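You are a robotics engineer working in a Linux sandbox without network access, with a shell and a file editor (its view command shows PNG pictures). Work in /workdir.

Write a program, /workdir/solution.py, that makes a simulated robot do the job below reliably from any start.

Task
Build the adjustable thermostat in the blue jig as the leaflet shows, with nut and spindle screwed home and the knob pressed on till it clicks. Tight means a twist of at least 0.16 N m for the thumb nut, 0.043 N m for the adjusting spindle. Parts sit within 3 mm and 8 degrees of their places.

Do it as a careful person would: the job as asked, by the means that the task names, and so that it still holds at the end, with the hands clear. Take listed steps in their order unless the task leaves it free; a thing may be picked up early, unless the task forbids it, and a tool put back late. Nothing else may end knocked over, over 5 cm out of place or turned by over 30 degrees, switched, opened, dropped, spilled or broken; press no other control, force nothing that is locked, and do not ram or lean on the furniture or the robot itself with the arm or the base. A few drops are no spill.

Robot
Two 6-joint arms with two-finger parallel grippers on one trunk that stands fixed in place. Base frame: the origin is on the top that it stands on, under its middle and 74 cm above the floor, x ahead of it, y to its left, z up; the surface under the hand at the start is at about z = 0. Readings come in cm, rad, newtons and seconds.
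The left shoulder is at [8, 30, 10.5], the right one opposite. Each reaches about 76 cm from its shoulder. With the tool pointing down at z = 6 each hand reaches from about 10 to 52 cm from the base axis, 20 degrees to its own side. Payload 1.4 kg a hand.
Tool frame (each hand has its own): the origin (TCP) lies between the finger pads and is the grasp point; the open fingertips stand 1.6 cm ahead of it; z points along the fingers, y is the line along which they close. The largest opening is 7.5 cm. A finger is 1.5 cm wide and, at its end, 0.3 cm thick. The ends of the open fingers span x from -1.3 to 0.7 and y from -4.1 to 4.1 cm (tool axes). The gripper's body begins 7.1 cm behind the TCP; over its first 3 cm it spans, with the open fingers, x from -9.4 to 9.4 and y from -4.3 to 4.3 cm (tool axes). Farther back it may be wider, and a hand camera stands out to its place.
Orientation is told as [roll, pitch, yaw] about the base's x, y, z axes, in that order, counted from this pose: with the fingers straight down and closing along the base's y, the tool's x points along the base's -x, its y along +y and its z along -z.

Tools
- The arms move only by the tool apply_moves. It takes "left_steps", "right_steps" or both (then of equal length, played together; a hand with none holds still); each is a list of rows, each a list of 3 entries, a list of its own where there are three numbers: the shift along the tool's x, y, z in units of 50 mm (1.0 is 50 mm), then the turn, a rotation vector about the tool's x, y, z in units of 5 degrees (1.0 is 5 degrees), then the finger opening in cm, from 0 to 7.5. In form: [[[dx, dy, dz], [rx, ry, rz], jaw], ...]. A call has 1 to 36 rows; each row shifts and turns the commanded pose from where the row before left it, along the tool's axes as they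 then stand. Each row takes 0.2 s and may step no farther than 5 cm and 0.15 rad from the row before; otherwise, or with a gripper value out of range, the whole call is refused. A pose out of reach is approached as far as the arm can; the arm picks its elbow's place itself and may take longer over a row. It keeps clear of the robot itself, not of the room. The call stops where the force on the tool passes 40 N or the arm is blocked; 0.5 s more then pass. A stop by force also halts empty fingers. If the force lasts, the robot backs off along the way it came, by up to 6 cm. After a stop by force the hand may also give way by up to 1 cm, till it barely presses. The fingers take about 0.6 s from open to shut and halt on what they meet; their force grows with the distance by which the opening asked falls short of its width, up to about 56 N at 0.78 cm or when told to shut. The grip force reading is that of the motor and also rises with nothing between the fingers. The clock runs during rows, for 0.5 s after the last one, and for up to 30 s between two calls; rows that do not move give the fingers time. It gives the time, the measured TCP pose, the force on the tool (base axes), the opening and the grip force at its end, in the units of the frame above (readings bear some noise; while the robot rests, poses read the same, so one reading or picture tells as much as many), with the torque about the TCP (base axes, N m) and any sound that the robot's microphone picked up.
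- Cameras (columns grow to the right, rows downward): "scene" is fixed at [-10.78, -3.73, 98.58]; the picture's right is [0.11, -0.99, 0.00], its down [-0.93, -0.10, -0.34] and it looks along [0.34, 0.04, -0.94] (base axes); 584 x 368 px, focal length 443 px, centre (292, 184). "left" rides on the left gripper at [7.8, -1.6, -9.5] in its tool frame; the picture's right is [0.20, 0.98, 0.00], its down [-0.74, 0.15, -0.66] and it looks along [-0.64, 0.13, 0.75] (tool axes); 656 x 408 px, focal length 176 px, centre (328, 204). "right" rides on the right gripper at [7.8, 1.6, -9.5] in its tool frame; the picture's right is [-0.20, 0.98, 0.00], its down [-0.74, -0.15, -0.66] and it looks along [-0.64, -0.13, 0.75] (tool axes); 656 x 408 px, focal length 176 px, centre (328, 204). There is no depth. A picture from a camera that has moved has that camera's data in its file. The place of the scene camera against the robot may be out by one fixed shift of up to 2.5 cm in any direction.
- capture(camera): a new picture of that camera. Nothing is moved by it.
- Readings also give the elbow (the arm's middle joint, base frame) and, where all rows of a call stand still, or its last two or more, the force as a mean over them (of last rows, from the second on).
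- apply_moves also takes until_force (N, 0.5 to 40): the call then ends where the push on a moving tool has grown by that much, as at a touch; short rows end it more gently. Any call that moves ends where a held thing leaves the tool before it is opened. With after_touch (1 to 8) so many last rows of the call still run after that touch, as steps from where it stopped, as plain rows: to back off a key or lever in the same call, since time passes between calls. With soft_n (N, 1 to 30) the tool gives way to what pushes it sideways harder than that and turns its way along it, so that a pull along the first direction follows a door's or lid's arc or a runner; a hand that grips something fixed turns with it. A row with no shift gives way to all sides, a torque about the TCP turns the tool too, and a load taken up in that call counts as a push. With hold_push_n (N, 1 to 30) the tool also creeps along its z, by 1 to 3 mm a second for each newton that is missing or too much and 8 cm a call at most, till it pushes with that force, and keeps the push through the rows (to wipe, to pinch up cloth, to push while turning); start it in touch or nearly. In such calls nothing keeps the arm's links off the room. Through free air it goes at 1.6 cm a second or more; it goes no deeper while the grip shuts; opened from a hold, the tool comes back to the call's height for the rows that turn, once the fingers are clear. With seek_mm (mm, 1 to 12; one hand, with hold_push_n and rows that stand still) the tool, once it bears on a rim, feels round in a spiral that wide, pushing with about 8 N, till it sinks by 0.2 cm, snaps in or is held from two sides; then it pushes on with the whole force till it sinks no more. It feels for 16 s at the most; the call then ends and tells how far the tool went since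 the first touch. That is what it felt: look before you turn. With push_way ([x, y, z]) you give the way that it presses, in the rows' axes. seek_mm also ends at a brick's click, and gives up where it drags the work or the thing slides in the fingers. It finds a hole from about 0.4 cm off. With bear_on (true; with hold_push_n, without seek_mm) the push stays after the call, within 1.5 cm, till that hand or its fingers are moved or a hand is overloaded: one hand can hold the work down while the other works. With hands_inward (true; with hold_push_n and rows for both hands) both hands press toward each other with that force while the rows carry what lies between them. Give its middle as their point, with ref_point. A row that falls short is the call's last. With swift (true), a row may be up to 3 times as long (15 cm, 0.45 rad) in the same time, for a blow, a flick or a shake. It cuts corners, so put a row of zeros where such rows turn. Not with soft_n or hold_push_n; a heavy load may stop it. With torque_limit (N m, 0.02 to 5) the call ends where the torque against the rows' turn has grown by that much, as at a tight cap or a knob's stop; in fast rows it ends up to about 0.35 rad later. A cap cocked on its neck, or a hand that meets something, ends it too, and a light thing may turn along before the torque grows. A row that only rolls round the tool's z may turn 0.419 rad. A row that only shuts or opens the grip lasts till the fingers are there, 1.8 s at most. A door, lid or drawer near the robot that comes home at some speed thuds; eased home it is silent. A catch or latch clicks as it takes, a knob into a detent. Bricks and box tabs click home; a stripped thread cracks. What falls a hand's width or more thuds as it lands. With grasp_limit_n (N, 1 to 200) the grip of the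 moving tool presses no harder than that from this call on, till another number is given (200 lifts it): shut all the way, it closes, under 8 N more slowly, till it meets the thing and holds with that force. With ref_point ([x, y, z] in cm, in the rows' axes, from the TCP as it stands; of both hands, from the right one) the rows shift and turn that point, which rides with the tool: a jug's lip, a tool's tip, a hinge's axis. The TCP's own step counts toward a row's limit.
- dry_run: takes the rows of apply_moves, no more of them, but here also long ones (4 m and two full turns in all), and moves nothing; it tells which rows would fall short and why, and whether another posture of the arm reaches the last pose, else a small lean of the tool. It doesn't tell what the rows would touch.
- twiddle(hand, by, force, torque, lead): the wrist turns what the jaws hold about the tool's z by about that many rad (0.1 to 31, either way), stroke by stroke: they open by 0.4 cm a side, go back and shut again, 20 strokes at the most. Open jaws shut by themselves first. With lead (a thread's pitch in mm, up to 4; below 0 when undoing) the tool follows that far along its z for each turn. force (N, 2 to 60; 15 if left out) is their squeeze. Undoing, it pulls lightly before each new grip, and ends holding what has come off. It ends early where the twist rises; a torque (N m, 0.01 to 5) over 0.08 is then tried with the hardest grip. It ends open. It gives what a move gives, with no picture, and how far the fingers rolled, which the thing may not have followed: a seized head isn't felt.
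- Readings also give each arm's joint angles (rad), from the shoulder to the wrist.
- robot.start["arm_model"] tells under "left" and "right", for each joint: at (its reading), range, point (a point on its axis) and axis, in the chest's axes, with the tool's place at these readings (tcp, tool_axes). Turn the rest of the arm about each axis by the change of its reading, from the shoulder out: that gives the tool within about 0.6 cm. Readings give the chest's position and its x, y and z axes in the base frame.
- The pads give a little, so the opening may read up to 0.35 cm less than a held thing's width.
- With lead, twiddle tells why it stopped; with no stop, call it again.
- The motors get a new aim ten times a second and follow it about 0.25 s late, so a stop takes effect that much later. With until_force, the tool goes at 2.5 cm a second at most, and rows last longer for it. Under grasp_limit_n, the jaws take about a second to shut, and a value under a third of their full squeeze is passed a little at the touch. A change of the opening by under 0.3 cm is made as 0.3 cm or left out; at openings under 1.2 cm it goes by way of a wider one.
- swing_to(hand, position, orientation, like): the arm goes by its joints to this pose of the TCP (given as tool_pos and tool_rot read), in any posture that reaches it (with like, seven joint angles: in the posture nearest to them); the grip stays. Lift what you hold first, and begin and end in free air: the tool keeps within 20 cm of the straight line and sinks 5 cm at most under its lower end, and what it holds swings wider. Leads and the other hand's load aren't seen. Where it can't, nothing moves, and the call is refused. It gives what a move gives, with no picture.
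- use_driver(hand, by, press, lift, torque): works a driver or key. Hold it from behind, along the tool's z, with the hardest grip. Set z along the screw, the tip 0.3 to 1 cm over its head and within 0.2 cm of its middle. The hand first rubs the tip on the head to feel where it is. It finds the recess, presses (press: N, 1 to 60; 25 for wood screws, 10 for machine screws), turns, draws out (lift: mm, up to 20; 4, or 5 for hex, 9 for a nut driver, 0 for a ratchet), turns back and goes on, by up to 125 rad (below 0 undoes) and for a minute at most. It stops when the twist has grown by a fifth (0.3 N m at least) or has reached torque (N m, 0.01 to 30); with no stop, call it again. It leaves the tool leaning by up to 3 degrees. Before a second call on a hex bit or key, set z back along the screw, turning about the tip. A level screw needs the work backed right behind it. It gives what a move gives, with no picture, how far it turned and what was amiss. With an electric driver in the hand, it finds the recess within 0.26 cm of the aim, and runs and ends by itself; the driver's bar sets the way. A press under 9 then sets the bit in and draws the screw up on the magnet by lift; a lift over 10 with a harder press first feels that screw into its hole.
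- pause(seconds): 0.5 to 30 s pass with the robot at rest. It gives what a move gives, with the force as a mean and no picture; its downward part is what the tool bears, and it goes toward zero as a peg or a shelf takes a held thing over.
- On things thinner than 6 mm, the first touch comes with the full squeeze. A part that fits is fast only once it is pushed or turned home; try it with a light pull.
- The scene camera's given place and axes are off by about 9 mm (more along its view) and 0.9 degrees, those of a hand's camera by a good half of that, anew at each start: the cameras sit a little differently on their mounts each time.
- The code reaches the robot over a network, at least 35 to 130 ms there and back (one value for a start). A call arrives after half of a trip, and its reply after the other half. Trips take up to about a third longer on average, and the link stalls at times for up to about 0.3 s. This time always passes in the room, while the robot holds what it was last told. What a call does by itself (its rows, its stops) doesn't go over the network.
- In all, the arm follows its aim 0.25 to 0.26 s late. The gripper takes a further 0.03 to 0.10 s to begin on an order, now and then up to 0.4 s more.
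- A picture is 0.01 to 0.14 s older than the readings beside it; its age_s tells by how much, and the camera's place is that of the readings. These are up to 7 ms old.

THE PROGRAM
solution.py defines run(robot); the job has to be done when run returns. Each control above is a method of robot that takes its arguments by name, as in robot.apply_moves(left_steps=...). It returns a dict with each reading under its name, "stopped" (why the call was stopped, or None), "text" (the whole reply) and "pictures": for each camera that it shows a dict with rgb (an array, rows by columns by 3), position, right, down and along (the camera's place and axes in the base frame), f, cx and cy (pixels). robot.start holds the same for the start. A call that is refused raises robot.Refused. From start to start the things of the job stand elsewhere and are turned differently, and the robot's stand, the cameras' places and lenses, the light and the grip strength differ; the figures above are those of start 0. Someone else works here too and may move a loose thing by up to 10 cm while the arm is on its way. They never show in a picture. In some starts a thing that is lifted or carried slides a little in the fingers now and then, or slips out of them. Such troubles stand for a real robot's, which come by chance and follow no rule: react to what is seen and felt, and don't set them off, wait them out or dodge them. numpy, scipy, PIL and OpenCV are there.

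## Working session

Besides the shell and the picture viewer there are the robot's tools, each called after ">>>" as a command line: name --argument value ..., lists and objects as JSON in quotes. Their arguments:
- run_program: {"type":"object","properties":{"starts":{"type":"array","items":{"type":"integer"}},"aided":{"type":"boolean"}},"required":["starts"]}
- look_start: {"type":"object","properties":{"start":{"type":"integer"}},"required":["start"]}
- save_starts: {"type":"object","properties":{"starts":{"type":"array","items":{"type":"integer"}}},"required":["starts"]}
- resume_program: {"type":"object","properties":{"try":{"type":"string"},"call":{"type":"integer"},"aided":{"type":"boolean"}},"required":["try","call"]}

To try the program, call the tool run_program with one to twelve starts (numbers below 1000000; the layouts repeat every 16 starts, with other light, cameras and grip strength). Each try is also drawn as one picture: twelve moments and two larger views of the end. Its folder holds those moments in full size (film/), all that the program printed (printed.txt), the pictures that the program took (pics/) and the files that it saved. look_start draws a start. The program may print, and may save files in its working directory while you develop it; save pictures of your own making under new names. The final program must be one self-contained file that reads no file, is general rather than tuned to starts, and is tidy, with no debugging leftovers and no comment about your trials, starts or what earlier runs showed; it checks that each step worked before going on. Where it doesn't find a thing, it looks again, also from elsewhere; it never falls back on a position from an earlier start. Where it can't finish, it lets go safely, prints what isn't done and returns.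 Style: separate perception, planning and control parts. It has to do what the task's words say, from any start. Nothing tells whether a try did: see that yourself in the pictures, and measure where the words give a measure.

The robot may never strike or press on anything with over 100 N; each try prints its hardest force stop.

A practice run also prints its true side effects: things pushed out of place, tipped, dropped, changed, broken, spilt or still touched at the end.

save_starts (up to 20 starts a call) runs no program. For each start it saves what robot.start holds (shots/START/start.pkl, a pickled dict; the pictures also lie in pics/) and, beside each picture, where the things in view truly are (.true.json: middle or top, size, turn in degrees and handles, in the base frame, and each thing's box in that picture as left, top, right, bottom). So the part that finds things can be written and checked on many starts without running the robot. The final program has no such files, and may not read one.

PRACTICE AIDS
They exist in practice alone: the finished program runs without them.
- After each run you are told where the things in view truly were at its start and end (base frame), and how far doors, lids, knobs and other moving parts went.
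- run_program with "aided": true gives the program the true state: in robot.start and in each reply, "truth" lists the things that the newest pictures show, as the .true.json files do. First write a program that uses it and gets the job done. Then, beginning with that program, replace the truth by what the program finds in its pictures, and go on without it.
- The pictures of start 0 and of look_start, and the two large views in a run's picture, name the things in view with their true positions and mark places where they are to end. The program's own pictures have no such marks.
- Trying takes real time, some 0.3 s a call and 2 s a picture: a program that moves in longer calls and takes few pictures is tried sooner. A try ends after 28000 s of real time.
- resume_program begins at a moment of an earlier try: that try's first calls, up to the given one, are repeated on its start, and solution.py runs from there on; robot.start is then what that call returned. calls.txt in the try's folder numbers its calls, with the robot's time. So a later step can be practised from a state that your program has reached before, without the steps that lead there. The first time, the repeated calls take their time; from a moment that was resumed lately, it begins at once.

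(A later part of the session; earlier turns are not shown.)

View /workdir/v/m.png

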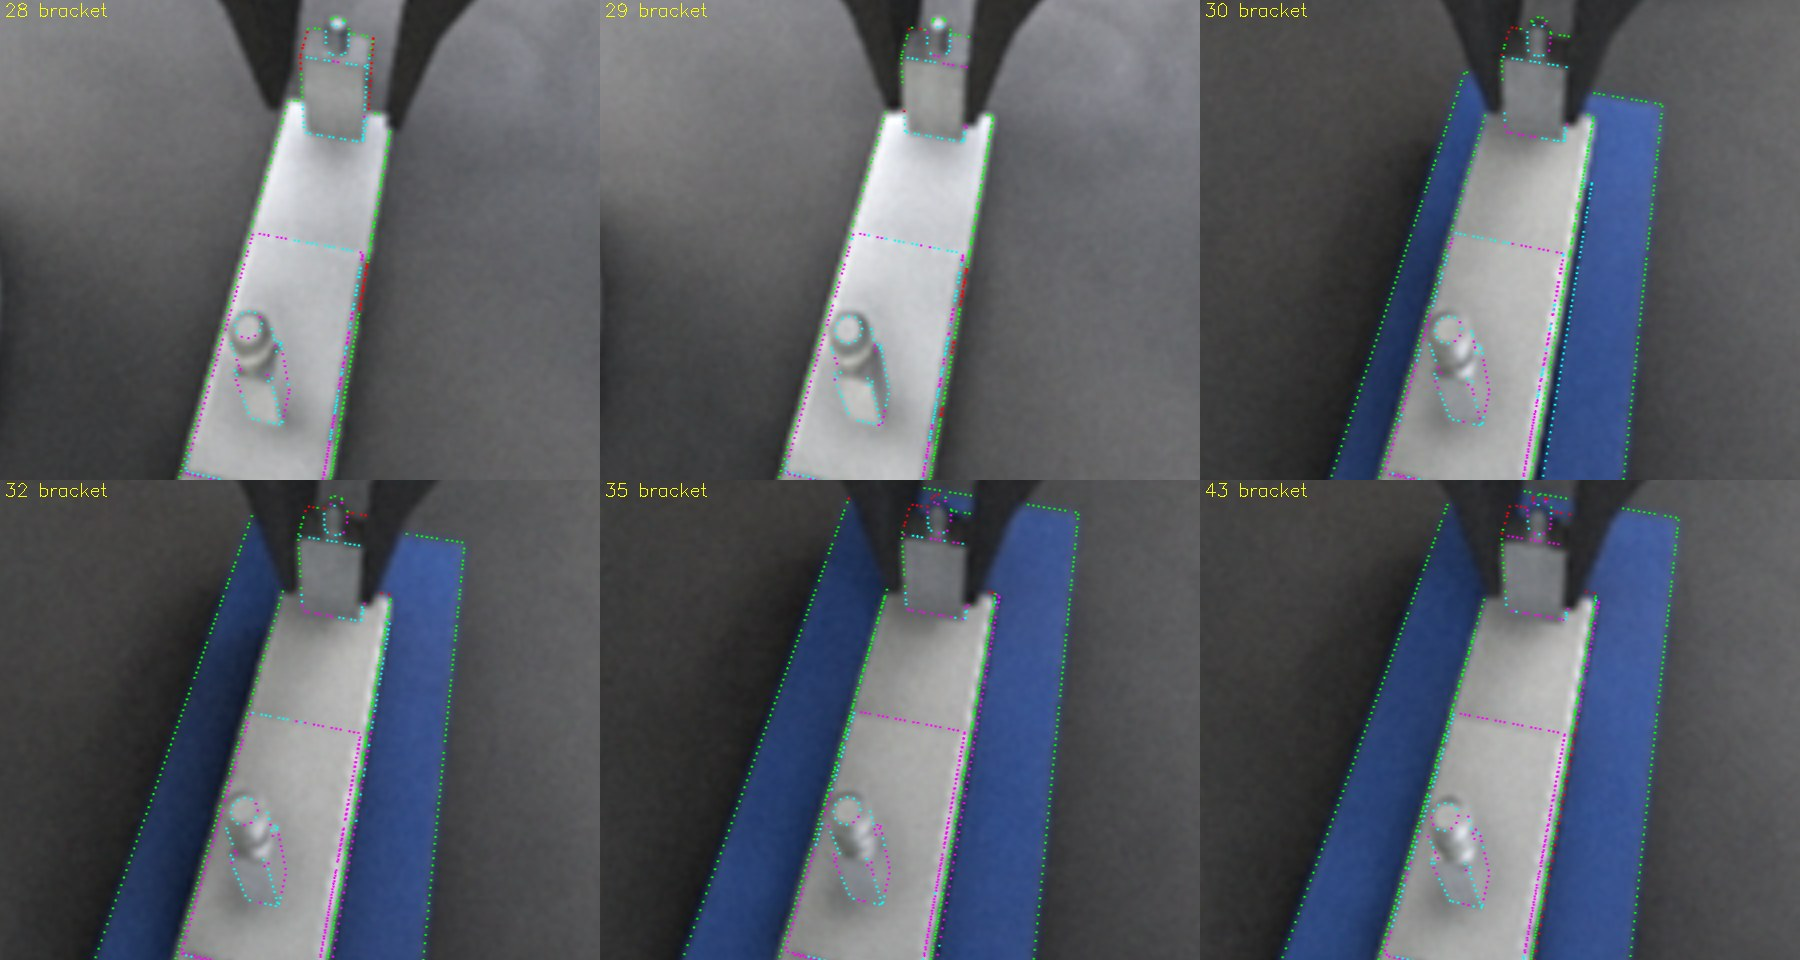

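```bash
cd /workdir && cat src/c_fit.py
```

```text
from b_models import *
# =============================================================================
# Perception: what is known, and how well
# =============================================================================

def spread(shift, angle):
    """Covariance of a pose that is off by about so much along and about its axes."""
    return np.diag(np.r_[np.broadcast_to(shift, 3), np.broadcast_to(angle, 3)] ** 2)


class Frame:
    """A pose relative to a parent frame, and the solid that rides on it."""

    def __init__(self, local, parent=None, shape=None, name=""):
        self.local, self.parent, self.shape, self.name = np.array(local, float), parent, shape, name
        self.slots = None

    @property
    def world(self):
        return self.local if self.parent is None else self.parent.world @ self.local

    @property
    def place(self):
        return self.world[:3, 3]

    @property
    def middle(self):
        return carry(self.world, self.shape.middle)

    def chain(self):
        return [self] + (self.parent.chain() if self.parent else [])

    def put(self, world, parent=None):
        self.parent, self.local = parent, world if parent is None else inverse(parent.world) @ world

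    def nudge(self, twist):
        self.local = self.local @ pose(twist[:3], twist[3:])


class Numbers:
    """Unknown numbers that are estimated along with the frames."""

    def __init__(self, values):
        self.local, self.parent, self.slots = np.array(values, float), None, None

    def nudge(self, step):
        self.local = self.local + step


class Belief:
    """The joint Gaussian error of all frames and numbers (a Kalman filter)."""

    def __init__(self):
        self.members, self.covariance = [], np.zeros((0, 0))

    def reset(self, member, covariance, axes=None):
        """Forgets how the member was known; from now on it is as uncertain as given."""
        if member.slots is None:
            member.slots = len(self.covariance) + np.arange(len(covariance))
            self.covariance = np.pad(self.covariance, (0, len(covariance)))
            self.members.append(member)
        self.covariance[member.slots] = self.covariance[:, member.slots] = 0
        self.widen(member, covariance, axes)
        return member

    def widen(self, member, covariance, axes=None):
        """Adds uncertainty, given in the member's own axes or in others."""
        if axes is not None:
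            into = np.kron(np.eye(2), member.world[:3, :3].T @ axes)
            covariance = into @ covariance @ into.T
        self.covariance[np.ix_(member.slots, member.slots)] += covariance

    def mix(self, member, own_share, other, other_share):
        """The member's error becomes a linear blend of itself and another member's."""
        for matrix in (self.covariance, self.covariance.T):
            matrix[member.slots] = own_share * matrix[member.slots] + other_share @ matrix[other.slots]

    def of(self, member):
        return self.covariance[np.ix_(member.slots, member.slots)]

    def snapshot(self):
        return self.covariance.copy(), [(member.local, member.parent) for member in self.members]

    def restore(self, snapshot):
        self.covariance = np.pad(snapshot[0], (0, len(self.covariance) - len(snapshot[0])))
        for member, (local, parent) in zip(self.members, snapshot[1]):
            member.local, member.parent = local, parent


# =============================================================================
# Perception: pictures
# =============================================================================

HUES = ((0.17, 0.29, 0.54), (0.20, 0.48, 0.32), (0.51, 0.39, 0.10), (0.60, 0.27, 0.13), (0.66, 0.18, 0.16),
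        (0.34, 0.335, 0.325))
TINTS = ("blue", "green", "brass", "copper", "red", "light", "dark", "black", "pale")
TINT_OF = {**{name: number for number, name in enumerate(TINTS)}, "white": 5, "steel": 5, "zinc": 5}
LIGHT, DARK, BLACK, PALE = 5, 6, 7, 8


def tint_maps(rgb, even_out=False):
    """How much each pixel looks like each of the tints (0 to 255), with the table as the measure of grey.

    `even_out` discounts wide patches of glare and shade, for all tints but the pale one."""
    rgb = np.float32(rgb)
    few = rgb[::4, ::4].reshape(-1, 3)
    plain = few[(np.ptp(few, axis=1) < 0.3 * few.max(1)) & (few.max(1) > 40) & (few.max(1) < 175)]
    table = np.median(plain, axis=0) if len(plain) > 50 else np.full(3, 85.0)
    balanced = cv2.GaussianBlur(rgb, (0, 0), 0.6) * np.float32(table.mean() / table)
    total = balanced.sum(2, keepdims=True)
    hue = (balanced + 3) / (total + 9)
    hues = np.float32(HUES)
    likeness = (2 * hue @ hues.T - (hues ** 2).sum(1)) / 0.006
    likeness = np.exp(likeness - likeness.max(2, keepdims=True))
    likeness /= likeness.sum(2, keepdims=True)
    brightness, grey = total / np.float32(table.sum()), likeness[..., 5:]
    pale = np.clip((brightness - 1.4) / 0.5, 0, 1)
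    if even_out:
        levels = np.where((grey > 0.5) & (brightness > 0.45), np.minimum(brightness, 1.7), 1.0)[2::4, 2::4]
        levels = cv2.medianBlur(np.uint8(100 * levels), 25)
        brightness = brightness / cv2.resize(np.float32(levels) / 100, rgb.shape[1::-1])[..., None]
    light, black = np.clip((brightness - 1.25) / 0.5, 0, 1), np.clip((0.55 - brightness) / 0.25, 0, 1)
    maps = np.concatenate([likeness[..., :5], grey * light, grey * (1 - light - black), grey * black, pale], -1)
    return np.uint8(np.rint(255 * maps))


def camera_pose(picture):
    """Where the robot takes the picture's camera to be."""
    axes = np.transpose([picture["right"], picture["down"], picture["along"]])
    return pose(picture["position"], Rotation.from_matrix(axes).as_matrix())


class View:
    """A picture and the frame of its camera (x right, y down, z along the view)."""
    solids = ()      # the robot as it stood then, if it has moved on

    def __init__(self, picture, camera):
        self.camera, self.focal = camera, picture["f"]
        self.centre = np.array([picture["cx"], picture["cy"]]) - 0.5
        self.rgb = picture["rgb"]
        self.size = np.array(self.rgb.shape[1::-1])

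    def tints(self):
        return tint_maps(self.rgb)

    def ridges(self):
        """How much each pixel looks like an edge (0 to 1), for normals in eight directions."""
        smooth = cv2.GaussianBlur(np.float32(self.rgb), (0, 0), 0.7)
        x, y = (cv2.Sobel(smooth, -1, *order, scale=0.25) for order in ((1, 0), (0, 1)))
        slopes = np.stack([np.linalg.norm(x * np.cos(a) + y * np.sin(a), axis=2) for a in np.arange(8) * np.pi / 8], -1)
        steepest = cv2.dilate(slopes.max(2), np.ones((3, 3), np.uint8))[..., None]
        return np.minimum(slopes / 12, 1) * (slopes / (steepest + 1e-3)) ** 2

    def freeze(self, robot_solids):
        """Makes the view stay valid after the robot has moved on."""
        self.camera = Frame(self.camera.world)
        self.solids = [Frame(inverse(self.camera.world) @ solid.world, self.camera, solid.shape) for solid in robot_solids]
        return self

    def project(self, points):
        local = carry(inverse(self.camera.world), points)
        return self.centre + self.focal * local[..., :2] / np.maximum(local[..., 2:], 1e-3), local[..., 2]

    def rays(self, pixels):
        flat = (np.asarray(pixels, float) - self.centre) / self.focal
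        return unit(np.concatenate([flat, np.ones_like(flat[..., :1])], -1)) @ self.camera.world[:3, :3].T

    def onto_level(self, pixels, z):
        rays, eye = self.rays(pixels), self.camera.place
        return eye + rays * ((z - eye[2]) / np.minimum(rays[..., 2], -1e-3))[..., None]

    def holds(self, pixels, border=3):
        return ((pixels > border) & (pixels < self.size - 1 - border)).all(-1)

    def colours(self, pixels):
        """Interpolated colours along rows of pixels."""
        if not pixels.size:
            return np.zeros(pixels.shape[:2] + (3,), np.float32)
        return cv2.remap(np.float32(self.rgb), np.float32(pixels), None, cv2.INTER_LINEAR, borderMode=cv2.BORDER_REPLICATE)


def first_hits(bodies, eye, rays):
    """Distance to the first body along each unit ray, the body's number and the piece's."""
    nearest, body_hit, piece_hit = np.full(len(rays), np.inf), np.full(len(rays), -1), np.full(len(rays), -1)
    for number, body in enumerate(bodies):
        towards = body.middle - eye
        beyond = towards @ towards - (body.shape.radius + 0.1) ** 2
        near = np.flatnonzero(rays @ towards > (np.sqrt(beyond) if beyond > 0 else -np.inf))
        if len(near):
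            back = inverse(body.world)
            distance, piece = body.shape.cast(carry(back, eye), rays[near] @ back[:3, :3].T)
            closer = distance < nearest[near]
            hit = near[closer]
            nearest[hit], body_hit[hit], piece_hit[hit] = distance[closer], number, piece[closer]
    return nearest, body_hit, piece_hit


def paints_along(bodies, eye, rays):
    _, body, piece = first_hits(bodies, eye, rays)
    paints = [bodies[b].shape.pieces[p].paint if b >= 0 else "table" for b, p in zip(body, piece)]
    return np.array(paints, dtype="U8")


# =============================================================================
# Perception: fitting solid models to pictures
# =============================================================================

EDGE_TRUST = 0.15     # neighbouring edge samples share their errors, so each counts for less
FINE_REACH = 1.3      # pixels within which the last step of a fit looks for an edge
TINT_REACH = 3.5      # farther off than this, edges are told apart by their tints


class Contour:
    """The visible edge samples of some bodies in one view."""

    def __init__(self, view, bodies, others=(), spacing=1.5):
        self.view, self.bodies = view, bodies
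        eye = view.camera.place
        parts = [body.shape.contour(carry(inverse(body.world), eye)) for body in bodies]
        self.rows, self.outline = (np.concatenate([part[k] for part in parts]) for k in (0, 1))
        self.body = np.repeat(np.arange(len(bodies)), [len(part[0]) for part in parts])
        self.update()
        share = np.minimum(self.stretch * np.array([body.shape.step for body in bodies])[self.body] / spacing, 1)
        self._keep(view.holds(self.pixels) & (self.depth > 1.5) & (np.diff(np.floor(np.cumsum(share)), prepend=0) > 0))
        everything = [*bodies, *(body for body in others if body not in bodies), *view.solids]
        beside = view.rays(self.pixels + 0.3 * self.normals * self.outline[:, None])
        self._keep(first_hits(everything, eye, beside)[0] > np.linalg.norm(self.points - eye, axis=1) - 0.1)
        self._rate(everything)

    def _keep(self, chosen):
        self.rows, self.body, self.outline = self.rows[chosen], self.body[chosen], self.outline[chosen]
        self.update()

    def update(self):
        """Projects the samples with the present poses."""
        poses = np.array([body.world for body in self.bodies])[self.body]
        turned = np.einsum("nij,nkj->nki", poses[:, :3, :3], self.rows.reshape(-1, 3, 3))
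        self.points = turned[:, 0] + poses[:, :3, 3]
        self.pixels, self.depth = self.view.project(self.points)
        along = (self.view.project(self.points + 0.01 * turned[:, 1])[0] - self.pixels) * 100
        self.stretch = np.linalg.norm(along, axis=1)
        self.normals = unit(along[:, ::-1] * [1, -1])
        outward = self.view.project(self.points + 0.01 * turned[:, 2])[0] - self.pixels
        self.normals *= np.where((outward * self.normals).sum(1) < 0, -1, 1)[:, None]

    def _rate(self, everything):
        """Notes for each sample how near the next edge lies and which paints it parts."""
        view, eye = self.view, self.view.camera.place
        self.crowd = np.full(len(self.pixels), 9.0)
        if len(self.pixels):
            pairs = cKDTree(self.pixels).query_pairs(3.0, output_type="ndarray")
            for i, j in (pairs.T, pairs.T[::-1]):
                offset = self.pixels[j] - self.pixels[i]
                across = np.abs((offset * self.normals[i]).sum(1))
                near = (across > 0.5) & ((offset ** 2).sum(1) - across ** 2 < 1.2)
                np.minimum.at(self.crowd, i[near], across[near])
        inner, outer = (paints_along(everything, eye, view.rays(self.pixels + side * self.normals))
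                        for side in (-0.7, 0.7))
        self.clear = inner != outer
        self.inner, self.outer = (np.array([TINT_OF.get(paint, DARK) for paint in side], int) for side in (inner, outer))
        own_hand = np.array([body.shape in FINGERS for body in self.bodies])[self.body]
        self.on_finger = own_hand & self.clear
        self.usable = np.where(own_hand, self.clear, inner != "hand")

    def pixel_rates(self, frames):
        """Pixels that each sample moves along its normal for each unit of each frame's twist."""
        view = self.view
        flat = (self.pixels - view.centre) / view.focal
        pull = np.c_[self.normals, -(self.normals * flat).sum(1)] * (view.focal / self.depth)[:, None]
        pull = pull @ view.camera.world[:3, :3].T
        rates, chains = np.zeros((len(pull), 6 * len(frames))), [body.chain() for body in self.bodies]
        for k, frame in enumerate(frames):
            sign = (np.array([frame in chain for chain in chains], float) - (frame in view.camera.chain()))[self.body]
            moved, t = np.flatnonzero(sign), frame.world
            both = np.c_[pull[moved] @ t[:3, :3], np.cross(self.points[moved] - t[:3, 3], pull[moved]) @ t[:3, :3]]
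            rates[moved, 6 * k:6 * k + 6] = sign[moved, None] * both
        return rates

    def _line(self, chosen, steps):
        return self.pixels[chosen, None] + steps[None, :, None] * self.normals[chosen, None]

    def _sharp_edges(self, chosen, reach):
        """Offset along the normal to the likeliest change of colour, and its contrast."""
        steps = np.arange(-np.ceil(reach.max() * 2) - 3, np.ceil(reach.max() * 2) + 4) / 2
        line, sideways = self._line(chosen, steps), self.normals[chosen, None, ::-1] * [1, -1]
        profile = sum(self.view.colours(line + k * sideways) for k in (-0.7, 0, 0.7)) / 3
        slope = np.linalg.norm(profile[:, 4:] + profile[:, 3:-1] - profile[:, 1:-3] - profile[:, :-4], axis=2) / 2
        steps = steps[2:-2]
        peaks = (slope[:, 1:-1] >= slope[:, :-2]) & (slope[:, 1:-1] > slope[:, 2:])
        merit = peaks * np.sqrt(slope[:, 1:-1]) * np.exp(-0.5 * (steps[1:-1] / (0.7 * reach[:, None])) ** 2)
        best, each = merit.argmax(1) + 1, np.arange(len(slope))
        before, top, after = slope[each, best - 1], slope[each, best], slope[each, best + 1]
        between = np.clip(0.5 * (before - after) / np.minimum(before - 2 * top + after, -1e-6), -1, 1)
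        return steps[best] + 0.5 * between, top * (merit.max(1) > 0)

    def _tint_edges(self, chosen, reach):
        """Offset along the normal to the likeliest change from the inner tint to the outer one."""
        steps = np.arange(-int(reach.max()) - 3, int(reach.max()) + 4)
        x, y = np.clip(np.rint(self._line(chosen, steps)).astype(int), 0, self.view.size - 1).transpose(2, 0, 1)
        tints, finger = self.view.tints, self.on_finger[chosen, None]

        def share_of(tint):
            tint = tint[chosen, None]
            shaded = (tint == DARK) & (self.inner[chosen, None] != BLACK)
            return tints[y, x, tint] / 255 + shaded * tints[y, x, BLACK] / 255
        inner = share_of(self.inner)
        outer = np.where(finger, 1 - inner, share_of(self.outer))
        falls, rises = (p[:, :-5] + p[:, 1:-4] - p[:, 4:-1] - p[:, 5:] for p in (inner, -outer))
        change, steps = np.minimum(falls, rises + 0.5) / 2, steps[:-5] + 2.5
        best = (change * np.exp(-0.5 * (steps / (0.8 * reach[:, None])) ** 2)).argmax(1)
        top = np.maximum(change[np.arange(len(best)), best], 0)
        share = (np.abs(steps - steps[best, None]) < 3.5) * np.maximum(change - 0.5 * top[:, None], 0) + 1e-9
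        return (share * steps).sum(1) / share.sum(1), 40 * top * (top > 0.3)

    def measure(self, reach):
        """Looks for each sample's edge within so many pixels."""
        self.reach = reach = np.broadcast_to(reach, len(self.pixels))
        self.offsets, self.contrast = np.zeros((2, len(self.pixels)))
        far = (reach > TINT_REACH) & ((self.inner != self.outer) | self.on_finger)
        for chosen, finder in ((reach <= TINT_REACH, self._sharp_edges), (far, self._tint_edges)):
            chosen = np.flatnonzero(chosen & self.usable)
            if len(chosen):
                self.offsets[chosen], self.contrast[chosen] = finder(chosen, reach[chosen])

    def weights(self, misses):
        variance = np.where(self.clear, 0.25, 0.6) ** 2 + 18 / np.maximum(self.contrast, 0.1) ** 2
        variance += np.where(self.crowd < 2.6, np.where(self.clear, 0.35, 1.5), 0) ** 2 + (0.2 * (self.reach - 1.2)) ** 2
        return EDGE_TRUST * (self.contrast > 0) / variance / (1 + (misses / (0.45 * self.reach)) ** 2) ** 2

    def _samples(self, bodies, faint):
        """Which samples belong to the bodies; `faint` takes in those between faces of the same paint."""
        return np.array([body in bodies for body in self.bodies])[self.body] & self.usable & (self.clear | faint)

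    def support(self, body, poses):
        """How many of the body's samples would lie on edges, were it at each of these poses."""
        own = np.flatnonzero(self._samples([body], True))
        stride = len(own) // 120 + 1
        own, view = own[::stride], self.view
        x, y = np.clip(np.rint(view.project(carry_all(poses, self.rows[own, :3]))[0]).astype(int), 0, view.size - 1).T
        ways = np.rint(np.arctan2(self.normals[own, 1], self.normals[own, 0]) * 8 / np.pi).astype(int) % 8
        return stride * view.ridges[y.T, x.T, ways].sum(1)

    def tally(self, bodies, faint=False):
        """How many of the bodies' samples lie on an edge, and how many there are."""
        own = self._samples(bodies, faint)
        return np.array([(own & (np.abs(self.offsets) < 0.8) & (self.contrast > 9)).sum(), own.sum()])


class Fit:
    """Moves the uncertain frames till the models' edges lie on those in the pictures.

    `sightings` are pairs (view, bodies); `others` only hide things.  With `only`, all
    other frames count as exact and the belief is left as it was."""

    def __init__(self, belief, sightings, others=(), only=None, widest=40.0):
        chains = [frame for view, bodies in sightings for body in (view.camera, *bodies) for frame in body.chain()]
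        self.frames = frames = only or [frame for frame in dict.fromkeys(chains) if frame.slots is not None]
        slots = np.concatenate([frame.slots for frame in frames])
        prior, starts = belief.covariance[np.ix_(slots, slots)], [frame.local for frame in frames]
        moved, cap, drift, fine_rounds = np.zeros(len(slots)), None, np.inf, 0
        while fine_rounds < 2:
            if drift > 1.0:
                self.contours, drift = [Contour(view, bodies, others) for view, bodies in sightings], 0.0
            rates = [contour.pixel_rates(frames) for contour in self.contours]
            reaches = [FINE_REACH + 2.5 * np.sqrt(np.maximum(((r @ prior) * r).sum(1), 0)) for r in rates]
            cap = min(widest, max(r.max(initial=0) for r in reaches)) if cap is None else 0.68 * cap
            cap = max(cap, FINE_REACH)
            fine_rounds += cap == FINE_REACH
            for contour, reach in zip(self.contours, reaches):
                contour.measure(np.minimum(reach, cap))
            step = np.zeros(len(slots))
            for _ in range(3):
                normal, right = np.zeros_like(prior), np.zeros(len(slots))
                for contour, r in zip(self.contours, rates):
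                    weighted = r.T * contour.weights(contour.offsets - r @ step)
                    normal, right = normal + weighted @ r, right + weighted @ contour.offsets
                gain = np.linalg.inv(np.eye(len(slots)) + normal @ prior)
                pull = gain @ (right + normal @ moved)
                step = prior @ pull - moved
            moved += step
            for k, (frame, start) in enumerate(zip(frames, starts)):
                frame.local = start
                frame.nudge(moved[6 * k:6 * k + 6])
            for contour in self.contours:
                contour.update()
            drift += max(np.abs(r @ step).max(initial=0) for r in rates)
        for contour in self.contours:
            contour.measure(1.5)
        self.moved = dict(zip(frames, moved.reshape(-1, 6)))
        if not only:
            links = belief.covariance[:, slots]
            for member in belief.members:
                if member not in frames:
                    member.nudge(links[member.slots] @ pull)
            shrunk = belief.covariance - links @ gain @ normal @ links.T
            belief.covariance = (shrunk + shrunk.T) / 2

    def seen(self, *bodies, faint=False):
        """How many edge samples of the bodies the pictures should show."""
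        return sum(contour.tally(bodies, faint)[1] for contour in self.contours)

    def match(self, *bodies, faint=False):
        """The share of those that they do show."""
        return sum(contour.tally(bodies, faint)[0] for contour in self.contours) / max(self.seen(*bodies, faint=faint), 1)

    def evidence(self, body):
        """What speaks for the body's pose, less what speaks against it."""
        return (2.25 * self.match(body, faint=True) - 1.25) * self.seen(body, faint=True)

    def rivals(self, body, pivot, doubt):
        """Distinct poses at which the body's edges find much support, within a doubt about a pivot."""
        random, held = np.random.default_rng(0), inverse(pivot) @ body.world

        def poses_of(twists):
            poses = np.tile(np.eye(4), (len(twists), 1, 1))
            poses[:, :3, 3], poses[:, :3, :3] = twists[:, :3], Rotation.from_rotvec(twists[:, 3:]).as_matrix()
            return pivot @ poses @ held
        twists = random.normal(size=(4000, 1, 6)) * doubt * random.choice([0.15, 0.5, 1.0], (4000, 1, 1))
        for keep, size in ((150, 1.0), (60, 0.6), (60, 0.0)):
            poses = poses_of(twists.reshape(-1, 6))
            support = sum(contour.support(body, poses) for contour in self.contours).reshape(twists.shape[:2])
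            best = np.argsort(-support.max(1))[:keep]
            steps = random.normal(size=(keep, 12, 6)) * np.minimum(doubt, np.repeat([0.05, 0.02], 3)) * size
            twists = twists[best, support.argmax(1)[best], None] + steps * (np.arange(12) > 0)[:, None]
        poses, found = poses_of(twists[:, 0]), []
        points = carry_all(poses, body.shape.edges[::10, :3])
        for k in range(len(poses)):
            if all(np.linalg.norm(points[k] - points[j], axis=1).max() > 0.12 for j in found):
                found.append(k)
        return poses[found[:4]]
```

```bash
cd /workdir && cat src/b_models.py; for s in 0 2 3 5 7 9 12 14; do echo -n "$s: "; awk '/PICKED/{p=$4; n=0; getline; for(i=0;i<12;i++){ if($3=="viewpoint"){ if($NF=="None") n++; else break}; if ($3 ~ /look/) break; getline}; if(n>=2) printf "%s ",p}' runs/029_start$s/log.txt; echo; done
```

```text
from a_geometry import *
# =============================================================================
# Geometry: the kit and the hand
# =============================================================================
# The fixtures' x runs to the robot's right, their y away from it.  A part's z
# is its axis in the finished thermostat, and its x points from stud to post.

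PLATE = 0.12          # thickness of the three blades
SPACER = 0.62         # height of a ceramic spacer
JIG_FLOOR = 1.9       # height of the pocket's floor
STUD_X, STUD_TOP, PAD_TOP, POST_TOP = -2.1, 4.2, 0.5, 2.76
CUP_X, CUP_TOP, BUSH_X, BUSH_TOP = 4.1, 0.7, 2.8, 0.7
BOARD_TOP, PEG_SEAT, RAIL_TOP, RACK_FLOOR = 1.6, 2.4, 1.4, 0.48
BOARD_PEGS = ((-4.4, -6.0), (0.0, -6.0), (4.4, -6.0), (-4.4, -1.2), (4.4, -1.2))
SPINDLE_HOLE = (4.4, 3.6)
TIP, TIP_NEAR, TIP_FAR = 1.6, 0.74, -0.37      # the finger's end, in the tool frame


def screws(x, y, z):
    return [disc(side * x, y, 0.345, z, z + 0.04, "screw") for side in (1, -1)]


def peg(x, y, seat, spigot):
    return [disc(x, y, seat, BOARD_TOP, PEG_SEAT, "green"), disc(x, y, spigot, PEG_SEAT, 2.66, "green")]


def blade(paint, hole, arm, tail=None):
    pieces = [square(0, 0, 0.9, 0, PLATE, paint, [square(0, 0, hole, 0, PLATE)]), taper(0.9, *arm, 0, PLATE, paint)]
    return pieces + ([taper(-3.0, -0.9, tail, tail, 0, PLATE, paint)] if tail else [])


def annulus(paint, radius, bore, height):
    return [disc(0, 0, radius, 0, height, paint, [disc(0, 0, bore, 0, height)])]


def finger(side):
    """One finger; y counts from its pad.  Sections are (z, near x, far x, inner y, outer y)."""
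    sections = ((TIP, TIP_NEAR, TIP_FAR, 0.0, 0.28), (-1.1, 0.75, -2.78, 0.067, 0.75),
                (-5.47, 0.75, -6.0, 0.356, 2.57), (-6.1, 0.75, -7.7, 0.42, 2.58))
    rings = [[(near, side * inner, z), (far, side * inner, z), (far, side * outer, z), (near, side * outer, z)]
             for z, near, far, inner, outer in sections]
    faces = [(0, 1, 2, 3), (4, 5, 6, 7), (0, 1, 5, 4), (1, 2, 6, 5), (2, 3, 7, 6), (3, 0, 4, 7)]
    return Shape([Hull(a + b, faces, "hand") for a, b in zip(rings, rings[1:])], 0.15)


SHAPES = {name: Shape(pieces, step) for name, step, pieces in (
    ("jig", 0.12, [block(-6.3, 6.3, -2.6, 2.6, 0, 2.19, "blue", [block(-3.765, 3.765, -1.16, 1.16, JIG_FLOOR, 2.19)]),
                   disc(-4.3, -1.9, 0.49, 2.19, 2.21, "white"), *screws(5.41, 0, 2.19)]),
    ("board", 0.15, [block(-6.6, 6.6, -8.2, 8.2, 0, BOARD_TOP, "green",
                           [square(-4.4, 3.6, 0.475, 0.6, BOARD_TOP), disc(*SPINDLE_HOLE, 0.345, 0.6, BOARD_TOP),
                            disc(0, -1.1, 0.26, 0.9, BOARD_TOP)]),
                     *(piece for place in BOARD_PEGS[:3] for piece in peg(*place, 0.845, 0.565)),
                     *peg(*BOARD_PEGS[3], 0.5, 0.23), *peg(*BOARD_PEGS[4], 0.7, 0.25), *screws(5.6, 7.22, BOARD_TOP)]),
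    ("rack", 0.15, [block(-4.4, 4.4, -8.8, 8.8, 0, RACK_FLOOR, "green"), *screws(3.6, 0, RACK_FLOOR),
                    *(block(x - 0.2, x + 0.2, -8.6, 8.6, RACK_FLOOR, RAIL_TOP - 0.02, "green") for x in (-1.5, 1.5))]),
    ("bracket", 0.08, [block(-3.7, 3.7, -1.1, 1.1, 0, 0.29, "steel"), block(-3.2, 0.58, -1.0, 1.0, 0.29, PAD_TOP, "steel"),
                       square(STUD_X, 0, 0.245, PAD_TOP, 2.9, "steel"), disc(STUD_X, 0, 0.25, 2.9, 4.02, "steel"),
                       disc(STUD_X, 0, 0.25, 4.02, STUD_TOP - 0.03, "steel", top=0.15),
                       block(2.96, 3.65, -0.6, 0.6, 0.29, POST_TOP, "steel"), disc(3.3, 0, 0.2, POST_TOP, 3.29, "steel"),
                       disc(3.3, 0, 0.2, 3.29, 3.44, "steel", top=0.11)]),
    ("bimetal", 0.08, blade("zinc", 0.3, (4.6, 0.65, 0.55))
     + [disc(CUP_X, 0, 0.4, PLATE, CUP_TOP, "zinc", [disc(CUP_X, 0, 0.28, 0.2, CUP_TOP)])]),
    ("copper", 0.08, blade("copper", 0.473, (3.5, 0.455, 0.352), 0.325) + [disc(3.1, 0, 0.2, PLATE, 0.39, "steel")]),
    ("brass", 0.08, blade("brass", 0.473, (4.4, 0.455, 0.26), 0.405)),
    ("bridge", 0.08, [block(-1.0, 6.0, -0.9, 0.9, 0, 0.19, "steel",
                            [square(0, 0, 0.3, 0, 0.19), disc(5.4, 0, 0.25, 0, 0.19), disc(BUSH_X, 0, 0.33, 0, 0.19)]),
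                      disc(BUSH_X, 0, 0.65, 0.19, BUSH_TOP, "brass", [disc(BUSH_X, 0, 0.41, 0.19, BUSH_TOP)])]),
    ("spacer", 0.08, annulus("white", 1.105, 0.665, SPACER)),
    ("washer", 0.06, annulus("steel", 0.705, 0.32, 0.17)),
    ("ring", 0.08, annulus("red", 1.21, 0.39, 0.42)),
    ("nut", 0.08, [disc(0, 0, 0.6, 0, 0.3, "brass", [disc(0, 0, 0.3, 0, 0.3)]),
                   disc(0, 0, 1.19, 0.3, 1.19, "brass", [disc(0, 0, 0.3, 0.3, 1.19)])]),
    ("pin", 0.05, [disc(0, 0, 0.198, 0, 1.27, "white")]),
    ("tube", 0.06, [square(0, 0, 0.425, 0, 2.08, "white", [square(0, 0, 0.286, 0, 2.08)])]),
    ("knob", 0.08, [disc(0, 0, 1.28, 0, 1.4, "black"), disc(0, 0, 1.28, 1.4, 1.7, "table", top=1.06)]),      # its top shines
    ("spindle", 0.08, [disc(0, 0, 0.28, 0, 1.0, "steel"), disc(0, 0, 0.5, 1.0, 2.0, "steel"),
                       disc(0, 0, 0.9, 2.0, 3.0, "steel"), disc(0, 0, 0.3, 3.0, 4.5, "steel"),
                       disc(0, 0, 0.3, 4.5, 4.68, "steel", top=0.15)]),
    ("palm", 2.0, [block(-9.6, 1.0, -6.3, 6.3, -7.6, -6.1, "hand"), block(-9.4, 0.4, -4.7, 4.7, -10.2, -7.6, "hand"),
                   disc(-4.5, 0, 3.3, -20.0, -10.2, "hand")]),
    ("stalk", 1.5, [block(6.9, 9.9, -3.0, 3.0, -12.0, -8.8, "hand"), block(-1.0, 6.9, -2.0, 2.0, -16.0, -10.5, "hand")]),
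    ("leaflet", 3.0, [Hull([(x, y, z) for x in (-21.5, 21.5) for y, z in ((0, 0), (13.0, 27.0), (20.0, 0))],
                           [(0, 1, 2), (3, 4, 5), (0, 1, 4, 3), (1, 2, 5, 4), (2, 0, 3, 5)], "white")]),
    ("link", 3.0, [disc(0, 0, 4.2, -3.0, 30.0, "hand")]),
    ("foot", 3.0, [block(-5.0, 6.0, -5.5, 5.5, 0, 14.0, "hand")]),
    ("trunk", 3.0, [disc(0, 0, 5.0, 0, 4.5, "hand"), disc(0, 0, 4.0, 4.5, 60.0, "hand")]),
)}
FINGERS = (finger(1), finger(-1))
ATTITUDES = {"upright": (0, 0, 0), "lying": (0, np.pi / 2, 0), "flipped": (np.pi, 0, 0)}
ROUND = ("spacer", "washer", "ring", "nut", "pin", "knob", "spindle")
0: 
2: bracket spacer brass bridge 
3: bimetal pin brass 
5: copper 
7: bracket bimetal brass 
9: bracket bracket bracket 
12: bracket copper bridge 
14: copper brass 
```

```bash
cd /workdir && grep -n "transfer bridge" runs/029_start7/log.txt | head -2; sed -n '/transfer bridge/,$p' runs/029_start7/log.txt | grep -v "objection\|settle" | cut -c1-250 | awk '!/route/ || n++<3' | head -50; grep -h "transfer bridge" runs/029*/log.txt runs/026*/log.txt | cut -c1-200
```

```text
649:[1591 1288s] transfer bridge [34.61 24.62  1.43] 5.7s 41 0 1.79 left contact [ 3.52 -0.   -0.45] toolz [-0.01 -0.   -1.  ] toolx [-0.08  1.   -0.  ] [-0.01  1.    0.  ]
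[1591 1288s] transfer bridge [34.61 24.62  1.43] 5.7s 41 0 1.79 left contact [ 3.52 -0.   -0.45] toolz [-0.01 -0.   -1.  ] toolx [-0.08  1.   -0.  ] [-0.01  1.    0.  ]
[1593 1288s] route left 1 0.2s [34.9 21.1  6.6]
[1596 1292s]   look216 bridg=0.65/348 jig=0.88/111 l[-0.9 -0.6 -0.4|3 1 -1] part [-0.0 -0.7 -0.0|-0 -0 -0] sig [0.2 0.3 0.0|2 1 1]
[1598 1294s]   look217 bridg=0.69/381 jig=0.88/84 l[-0.3 -0.7 -0.2|1 -0 -1] part [0.0 0.0 -0.0|0 -0 -0] sig [0.2 0.3 0.0|2 1 1]
[1601 1296s]   look218 bridg=0.71/396 jig=0.89/64 l[-0.4 -0.2 0.0|0 1 2] part [0.0 0.0 -0.0|0 -0 -0] sig [0.2 0.3 0.0|2 1 1]
[1604 1299s]   look219 bridg=0.76/409 jig=0.82/57 l[-0.7 -0.4 -0.3|1 1 1] part [0.0 0.0 0.0|0 0 0] sig [0.2 0.3 0.0|2 1 1]
[1605 1300s] shut 1.76 15.50
[1606 1300s]   look220 bridg=0.72/357 jig=0.80/59 HELD[-6 -1 -0|0/1] l[0.0 0.0 0.0|-0 0 0] part [-0.1 0.0 0.4|2 5 -5] sig [0.2 0.1 0.4|18 6 3]
[1609 1304s] PICKED bridge left 1.76 T[34.1, 22.0, 4.8] -86/1 z[4.4, 5.2]
[1610 1305s] route left 1 0.2s [23.3 -0.5  9.7]
[1611 1307s] TEXT apply_moves stopped in row 10 (left hand): the held thing left the tool; the commanded pose is now the measured one ["left joints allow a turn about the tool's z of: [1.396, -2.793]", 'stopped in row 10 (left hand): the held thing l
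[1612 1308s] RECOVER the left arm was stopped: stopped in row 10 (left hand): the held thing left the tool; the commanded pose is now the measured one T[27.2, 6.6, 1.0] -124/155 z[-0.5, 2.5]
[1612 1308s] CHECKPOINT r1612 call 1612
[1618 1311s] route left 1 0.2s [43.1 30.2 28.6]
[1622 1315s] viewpoint left 0.6s [26.24  9.07  1.  ] [-6.85  9.71 17.45]
[1625 1319s]   look221 jig=0.86/234 board=0.87/83 rack=0.99/101 l[-1.0 -0.6 0.0|2 1 -1]
[1627 1320s] viewpoint left 0.8s [26.66 -1.68  1.  ] [ 6.96  1.14 17.24]
[1630 1324s]   look222 jig=0.78/258 board=0.92/183 l[-2.3 -1.3 -1.2|-2 1 2]
[1632 1325s] viewpoint left 1.0s [27.26 17.78  1.  ] [-4.42  5.57 16.62]
[1636 1332s]   look223 jig=0.97/77 rack=0.97/350 l[-0.9 0.3 -0.1|-2 1 1]
[1638 1333s] viewpoint left 0.9s [23.11 -0.01  1.  ] [-5.34 -3.22 17.13]
[1642 1338s]   look224 jig=0.98/239 board=0.60/208 l[0.1 -0.8 0.3|-4 -3 6]
[1647 1342s] viewpoint right 0.6s [23.33  1.03  1.  ] [10.52 -4.65 15.7 ]
[1650 1347s]   look225 jig=0.60/298 board=0.33/100 r[-4.6 -0.6 -2.1|-10 1 0]
[1652 1348s] viewpoint right 1.0s [23.31  1.01  1.  ] [-5.1   5.51 17.6 ]
[1655 1352s]   look226 jig=0.97/380 board=0.97/224 rack=0.91/94 r[-1.5 2.2 -2.0|-11 -10 -3]
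[1661 1356s] viewpoint left 1.4s [23.31  1.01  1.  ] [-3.31 -7.47 17.3 ]
[1664 1359s]   look227 jig=0.94/369 board=0.66/289 rack=0.96/74 l[-0.6 0.4 -0.3|-1 -4 1]
[1664 1365s] IDENT bridge 7 5.6s ['0.47', '0.43', '0.39'] 0 None
[1669 1371s] viewpoint left 0.5s [17.24 58.08  1.  ] [-3.97 -7.83 19.55]
[1672 1375s]   look228  l[0.0 0.0 0.0|0 0 0]
[1674 1375s] viewpoint left 0.5s [25.24 17.07  1.  ] [-5.49  0.96 21.41]
[1677 1378s]   look229 rack=0.94/338 l[-1.1 -0.3 -0.4|6 -4 2]
[1679 1379s] viewpoint left 0.5s [39.74 40.58  1.  ] [ 6.14 -5.5  21.66]
[1682 1382s]   look230  l[0.0 0.0 0.0|0 0 0]
[1684 1382s] viewpoint left 0.5s [26.76 69.75  1.  ] [ 7.93  3.19 20.91]
[1687 1386s]   look231  l[0.0 0.0 0.0|0 0 0]
[1689 1386s] viewpoint left 0.5s [11.56  5.15  1.  ] [-6.47  1.64 19.44]
[1693 1393s]   look232 jig=0.93/195 board=0.93/197 rack=0.94/138 l[-1.0 0.4 -0.4|2 -3 1]
[1695 1394s] viewpoint left 0.9s [ 6.74 43.05  1.  ] [-5.27 -1.16 19.91]
[1699 1400s]   look233  l[0.0 0.0 0.0|0 0 0]
[1701 1401s] viewpoint left 0.7s [32.77 -0.85  1.  ] [-4.91  6.94 19.11]
[1705 1406s]   look234 jig=0.97/102 board=0.94/290 l[-1.2 -1.8 -0.1|-0 -2 -0]
[1707 1407s] viewpoint left 0.7s [43.17 61.51  1.  ] [-5.68 -5.61 20.55]
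[1711 1412s]   look235  l[0.0 0.0 0.0|0 0 0]
[1713 1414s] viewpoint left 1.2s [ 1.14 17.22  1.  ] [-3.42 -4.2  17.53]
[1717 1421s]   look236  l[0.0 0.0 0.0|0 0 0]
[1720 1422s] viewpoint left 1.7s [41.09 26.97  1.  ] [-3.45  2.22 21.36]
[1724 1429s]   look237 jig=0.84/168 rack=0.75/314 l[-0.7 -0.7 -0.7|1 5 0]
[1726 1429s] viewpoint left 0.6s [ 5.41 74.21  1.  ] [-1.86 -7.61 21.14]
[1431 948s] transfer bridge [33.11 28.55  1.43] 6.1s 62 0 1.86 left contact [ 2.92  0.   -0.45] toolz [-0.01 -0.   -1.  ] toolx [-0.05  1.   -0.  ] [0.01 1.   0.  ]
[1369 997s] transfer bridge [38.29 23.22  1.44] 8.2s 72 0 1.70 left contact [ 2.91 -0.   -0.39] toolz [-0.03 -0.17 -0.99] toolx [ 0.13  0.98 -0.17] [ 0.02  0.99 -0.17]
[1471 1296s] transfer bridge [35.41 27.91  1.44] 6.4s 44 0 1.61 left contact [ 2.32  0.   -0.45] toolz [-0.01  0.   -1.  ] toolx [ 0.03  1.   -0.  ] [0.01 1.   0.  ]
[1335 950s] transfer bridge [34.59 28.28  1.42] 6.3s 55 0 1.72 left contact [ 2.61 -0.   -0.39] toolz [ 0.   -0.17 -0.99] toolx [-0.07  0.98 -0.17] [ 0.02  0.99 -0.17]
[1386 952s] transfer bridge [37.29 23.99  1.41] 8.3s 69 0 1.76 left contact [ 2.92 -0.   -0.45] toolz [-0.01 -0.   -1.  ] toolx [-0.1   0.99 -0.  ] [ 0.  1. -0.]
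[1591 1288s] transfer bridge [34.61 24.62  1.43] 5.7s 41 0 1.79 left contact [ 3.52 -0.   -0.45] toolz [-0.01 -0.   -1.  ] toolx [-0.08  1.   -0.  ] [-0.01  1.    0.  ]
[1278 1155s] transfer bridge [38.9  18.03  1.41] 5.9s 56 0 1.78 left contact [ 2.56 -0.   -0.14] toolz [-0.01 -0.17 -0.99] toolx [ 0.01  0.99 -0.17] [ 0.01  0.99 -0.17]
[1649 1359s] transfer bridge [32.97 28.64  1.42] 7.7s 79 0 1.91 left contact [ 2.92  0.   -0.2 ] toolz [-0. -0. -1.] toolx [-0.06  1.   -0.  ] [0.01 1.   0.  ]
[1747 1423s] transfer bridge [29.22 23.36  1.42] 4.5s 35 0 1.93 left contact [ 3.52 -0.   -0.2 ] toolz [ 0.05  0.22 -0.97] toolx [-0.14  0.97  0.21] [ 0.01  1.   -0.  ]
[1405 1366s] transfer bridge [38.22 23.1   1.41] 8.7s 73 0 1.81 left contact [ 2.92  0.   -0.2 ] toolz [-0.02  0.   -1.  ] toolx [ 0.13  0.99 -0.  ] [ 0.02  1.   -0.  ]
[1454 1215s] transfer bridge [35.38 27.82  1.42] 8.1s 68 0 1.74 left contact [ 2.32  0.   -0.2 ] toolz [-0.01  0.   -1.  ] toolx [0.04 1.   0.  ] [0.01 1.   0.  ]
[1579 1456s] transfer bridge [34.43 28.38  1.42] 8.5s 65 0 1.85 left contact [ 2.62  0.   -0.2 ] toolz [-0.02 -0.   -1.  ] toolx [-0.07  1.   -0.  ] [ 0.02  1.   -0.  ]
[1239 1090s] transfer bridge [37.28 24.    1.41] 8.8s 67 0 1.85 left contact [ 2.92 -0.   -0.2 ] toolz [-0.02 -0.   -1.  ] toolx [-0.11  0.99 -0.  ] [-0.01  1.   -0.  ]
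[1265 1141s] transfer bridge [38.49 24.19  1.41] 10.5s 80 0 1.71 left contact [ 3.22 -0.   -0.2 ] toolz [-0.01  0.   -1.  ] toolx [ 0.18  0.98 -0.  ] [-0.01  1.    0.  ]
[1487 1334s] transfer bridge [34.32 24.97  1.44] 8.0s 54 0 1.88 left contact [ 3.52 -0.   -0.2 ] toolz [-0.01 -0.   -1.  ] toolx [-0.08  1.    0.  ] [-0.03  1.   -0.  ]
```

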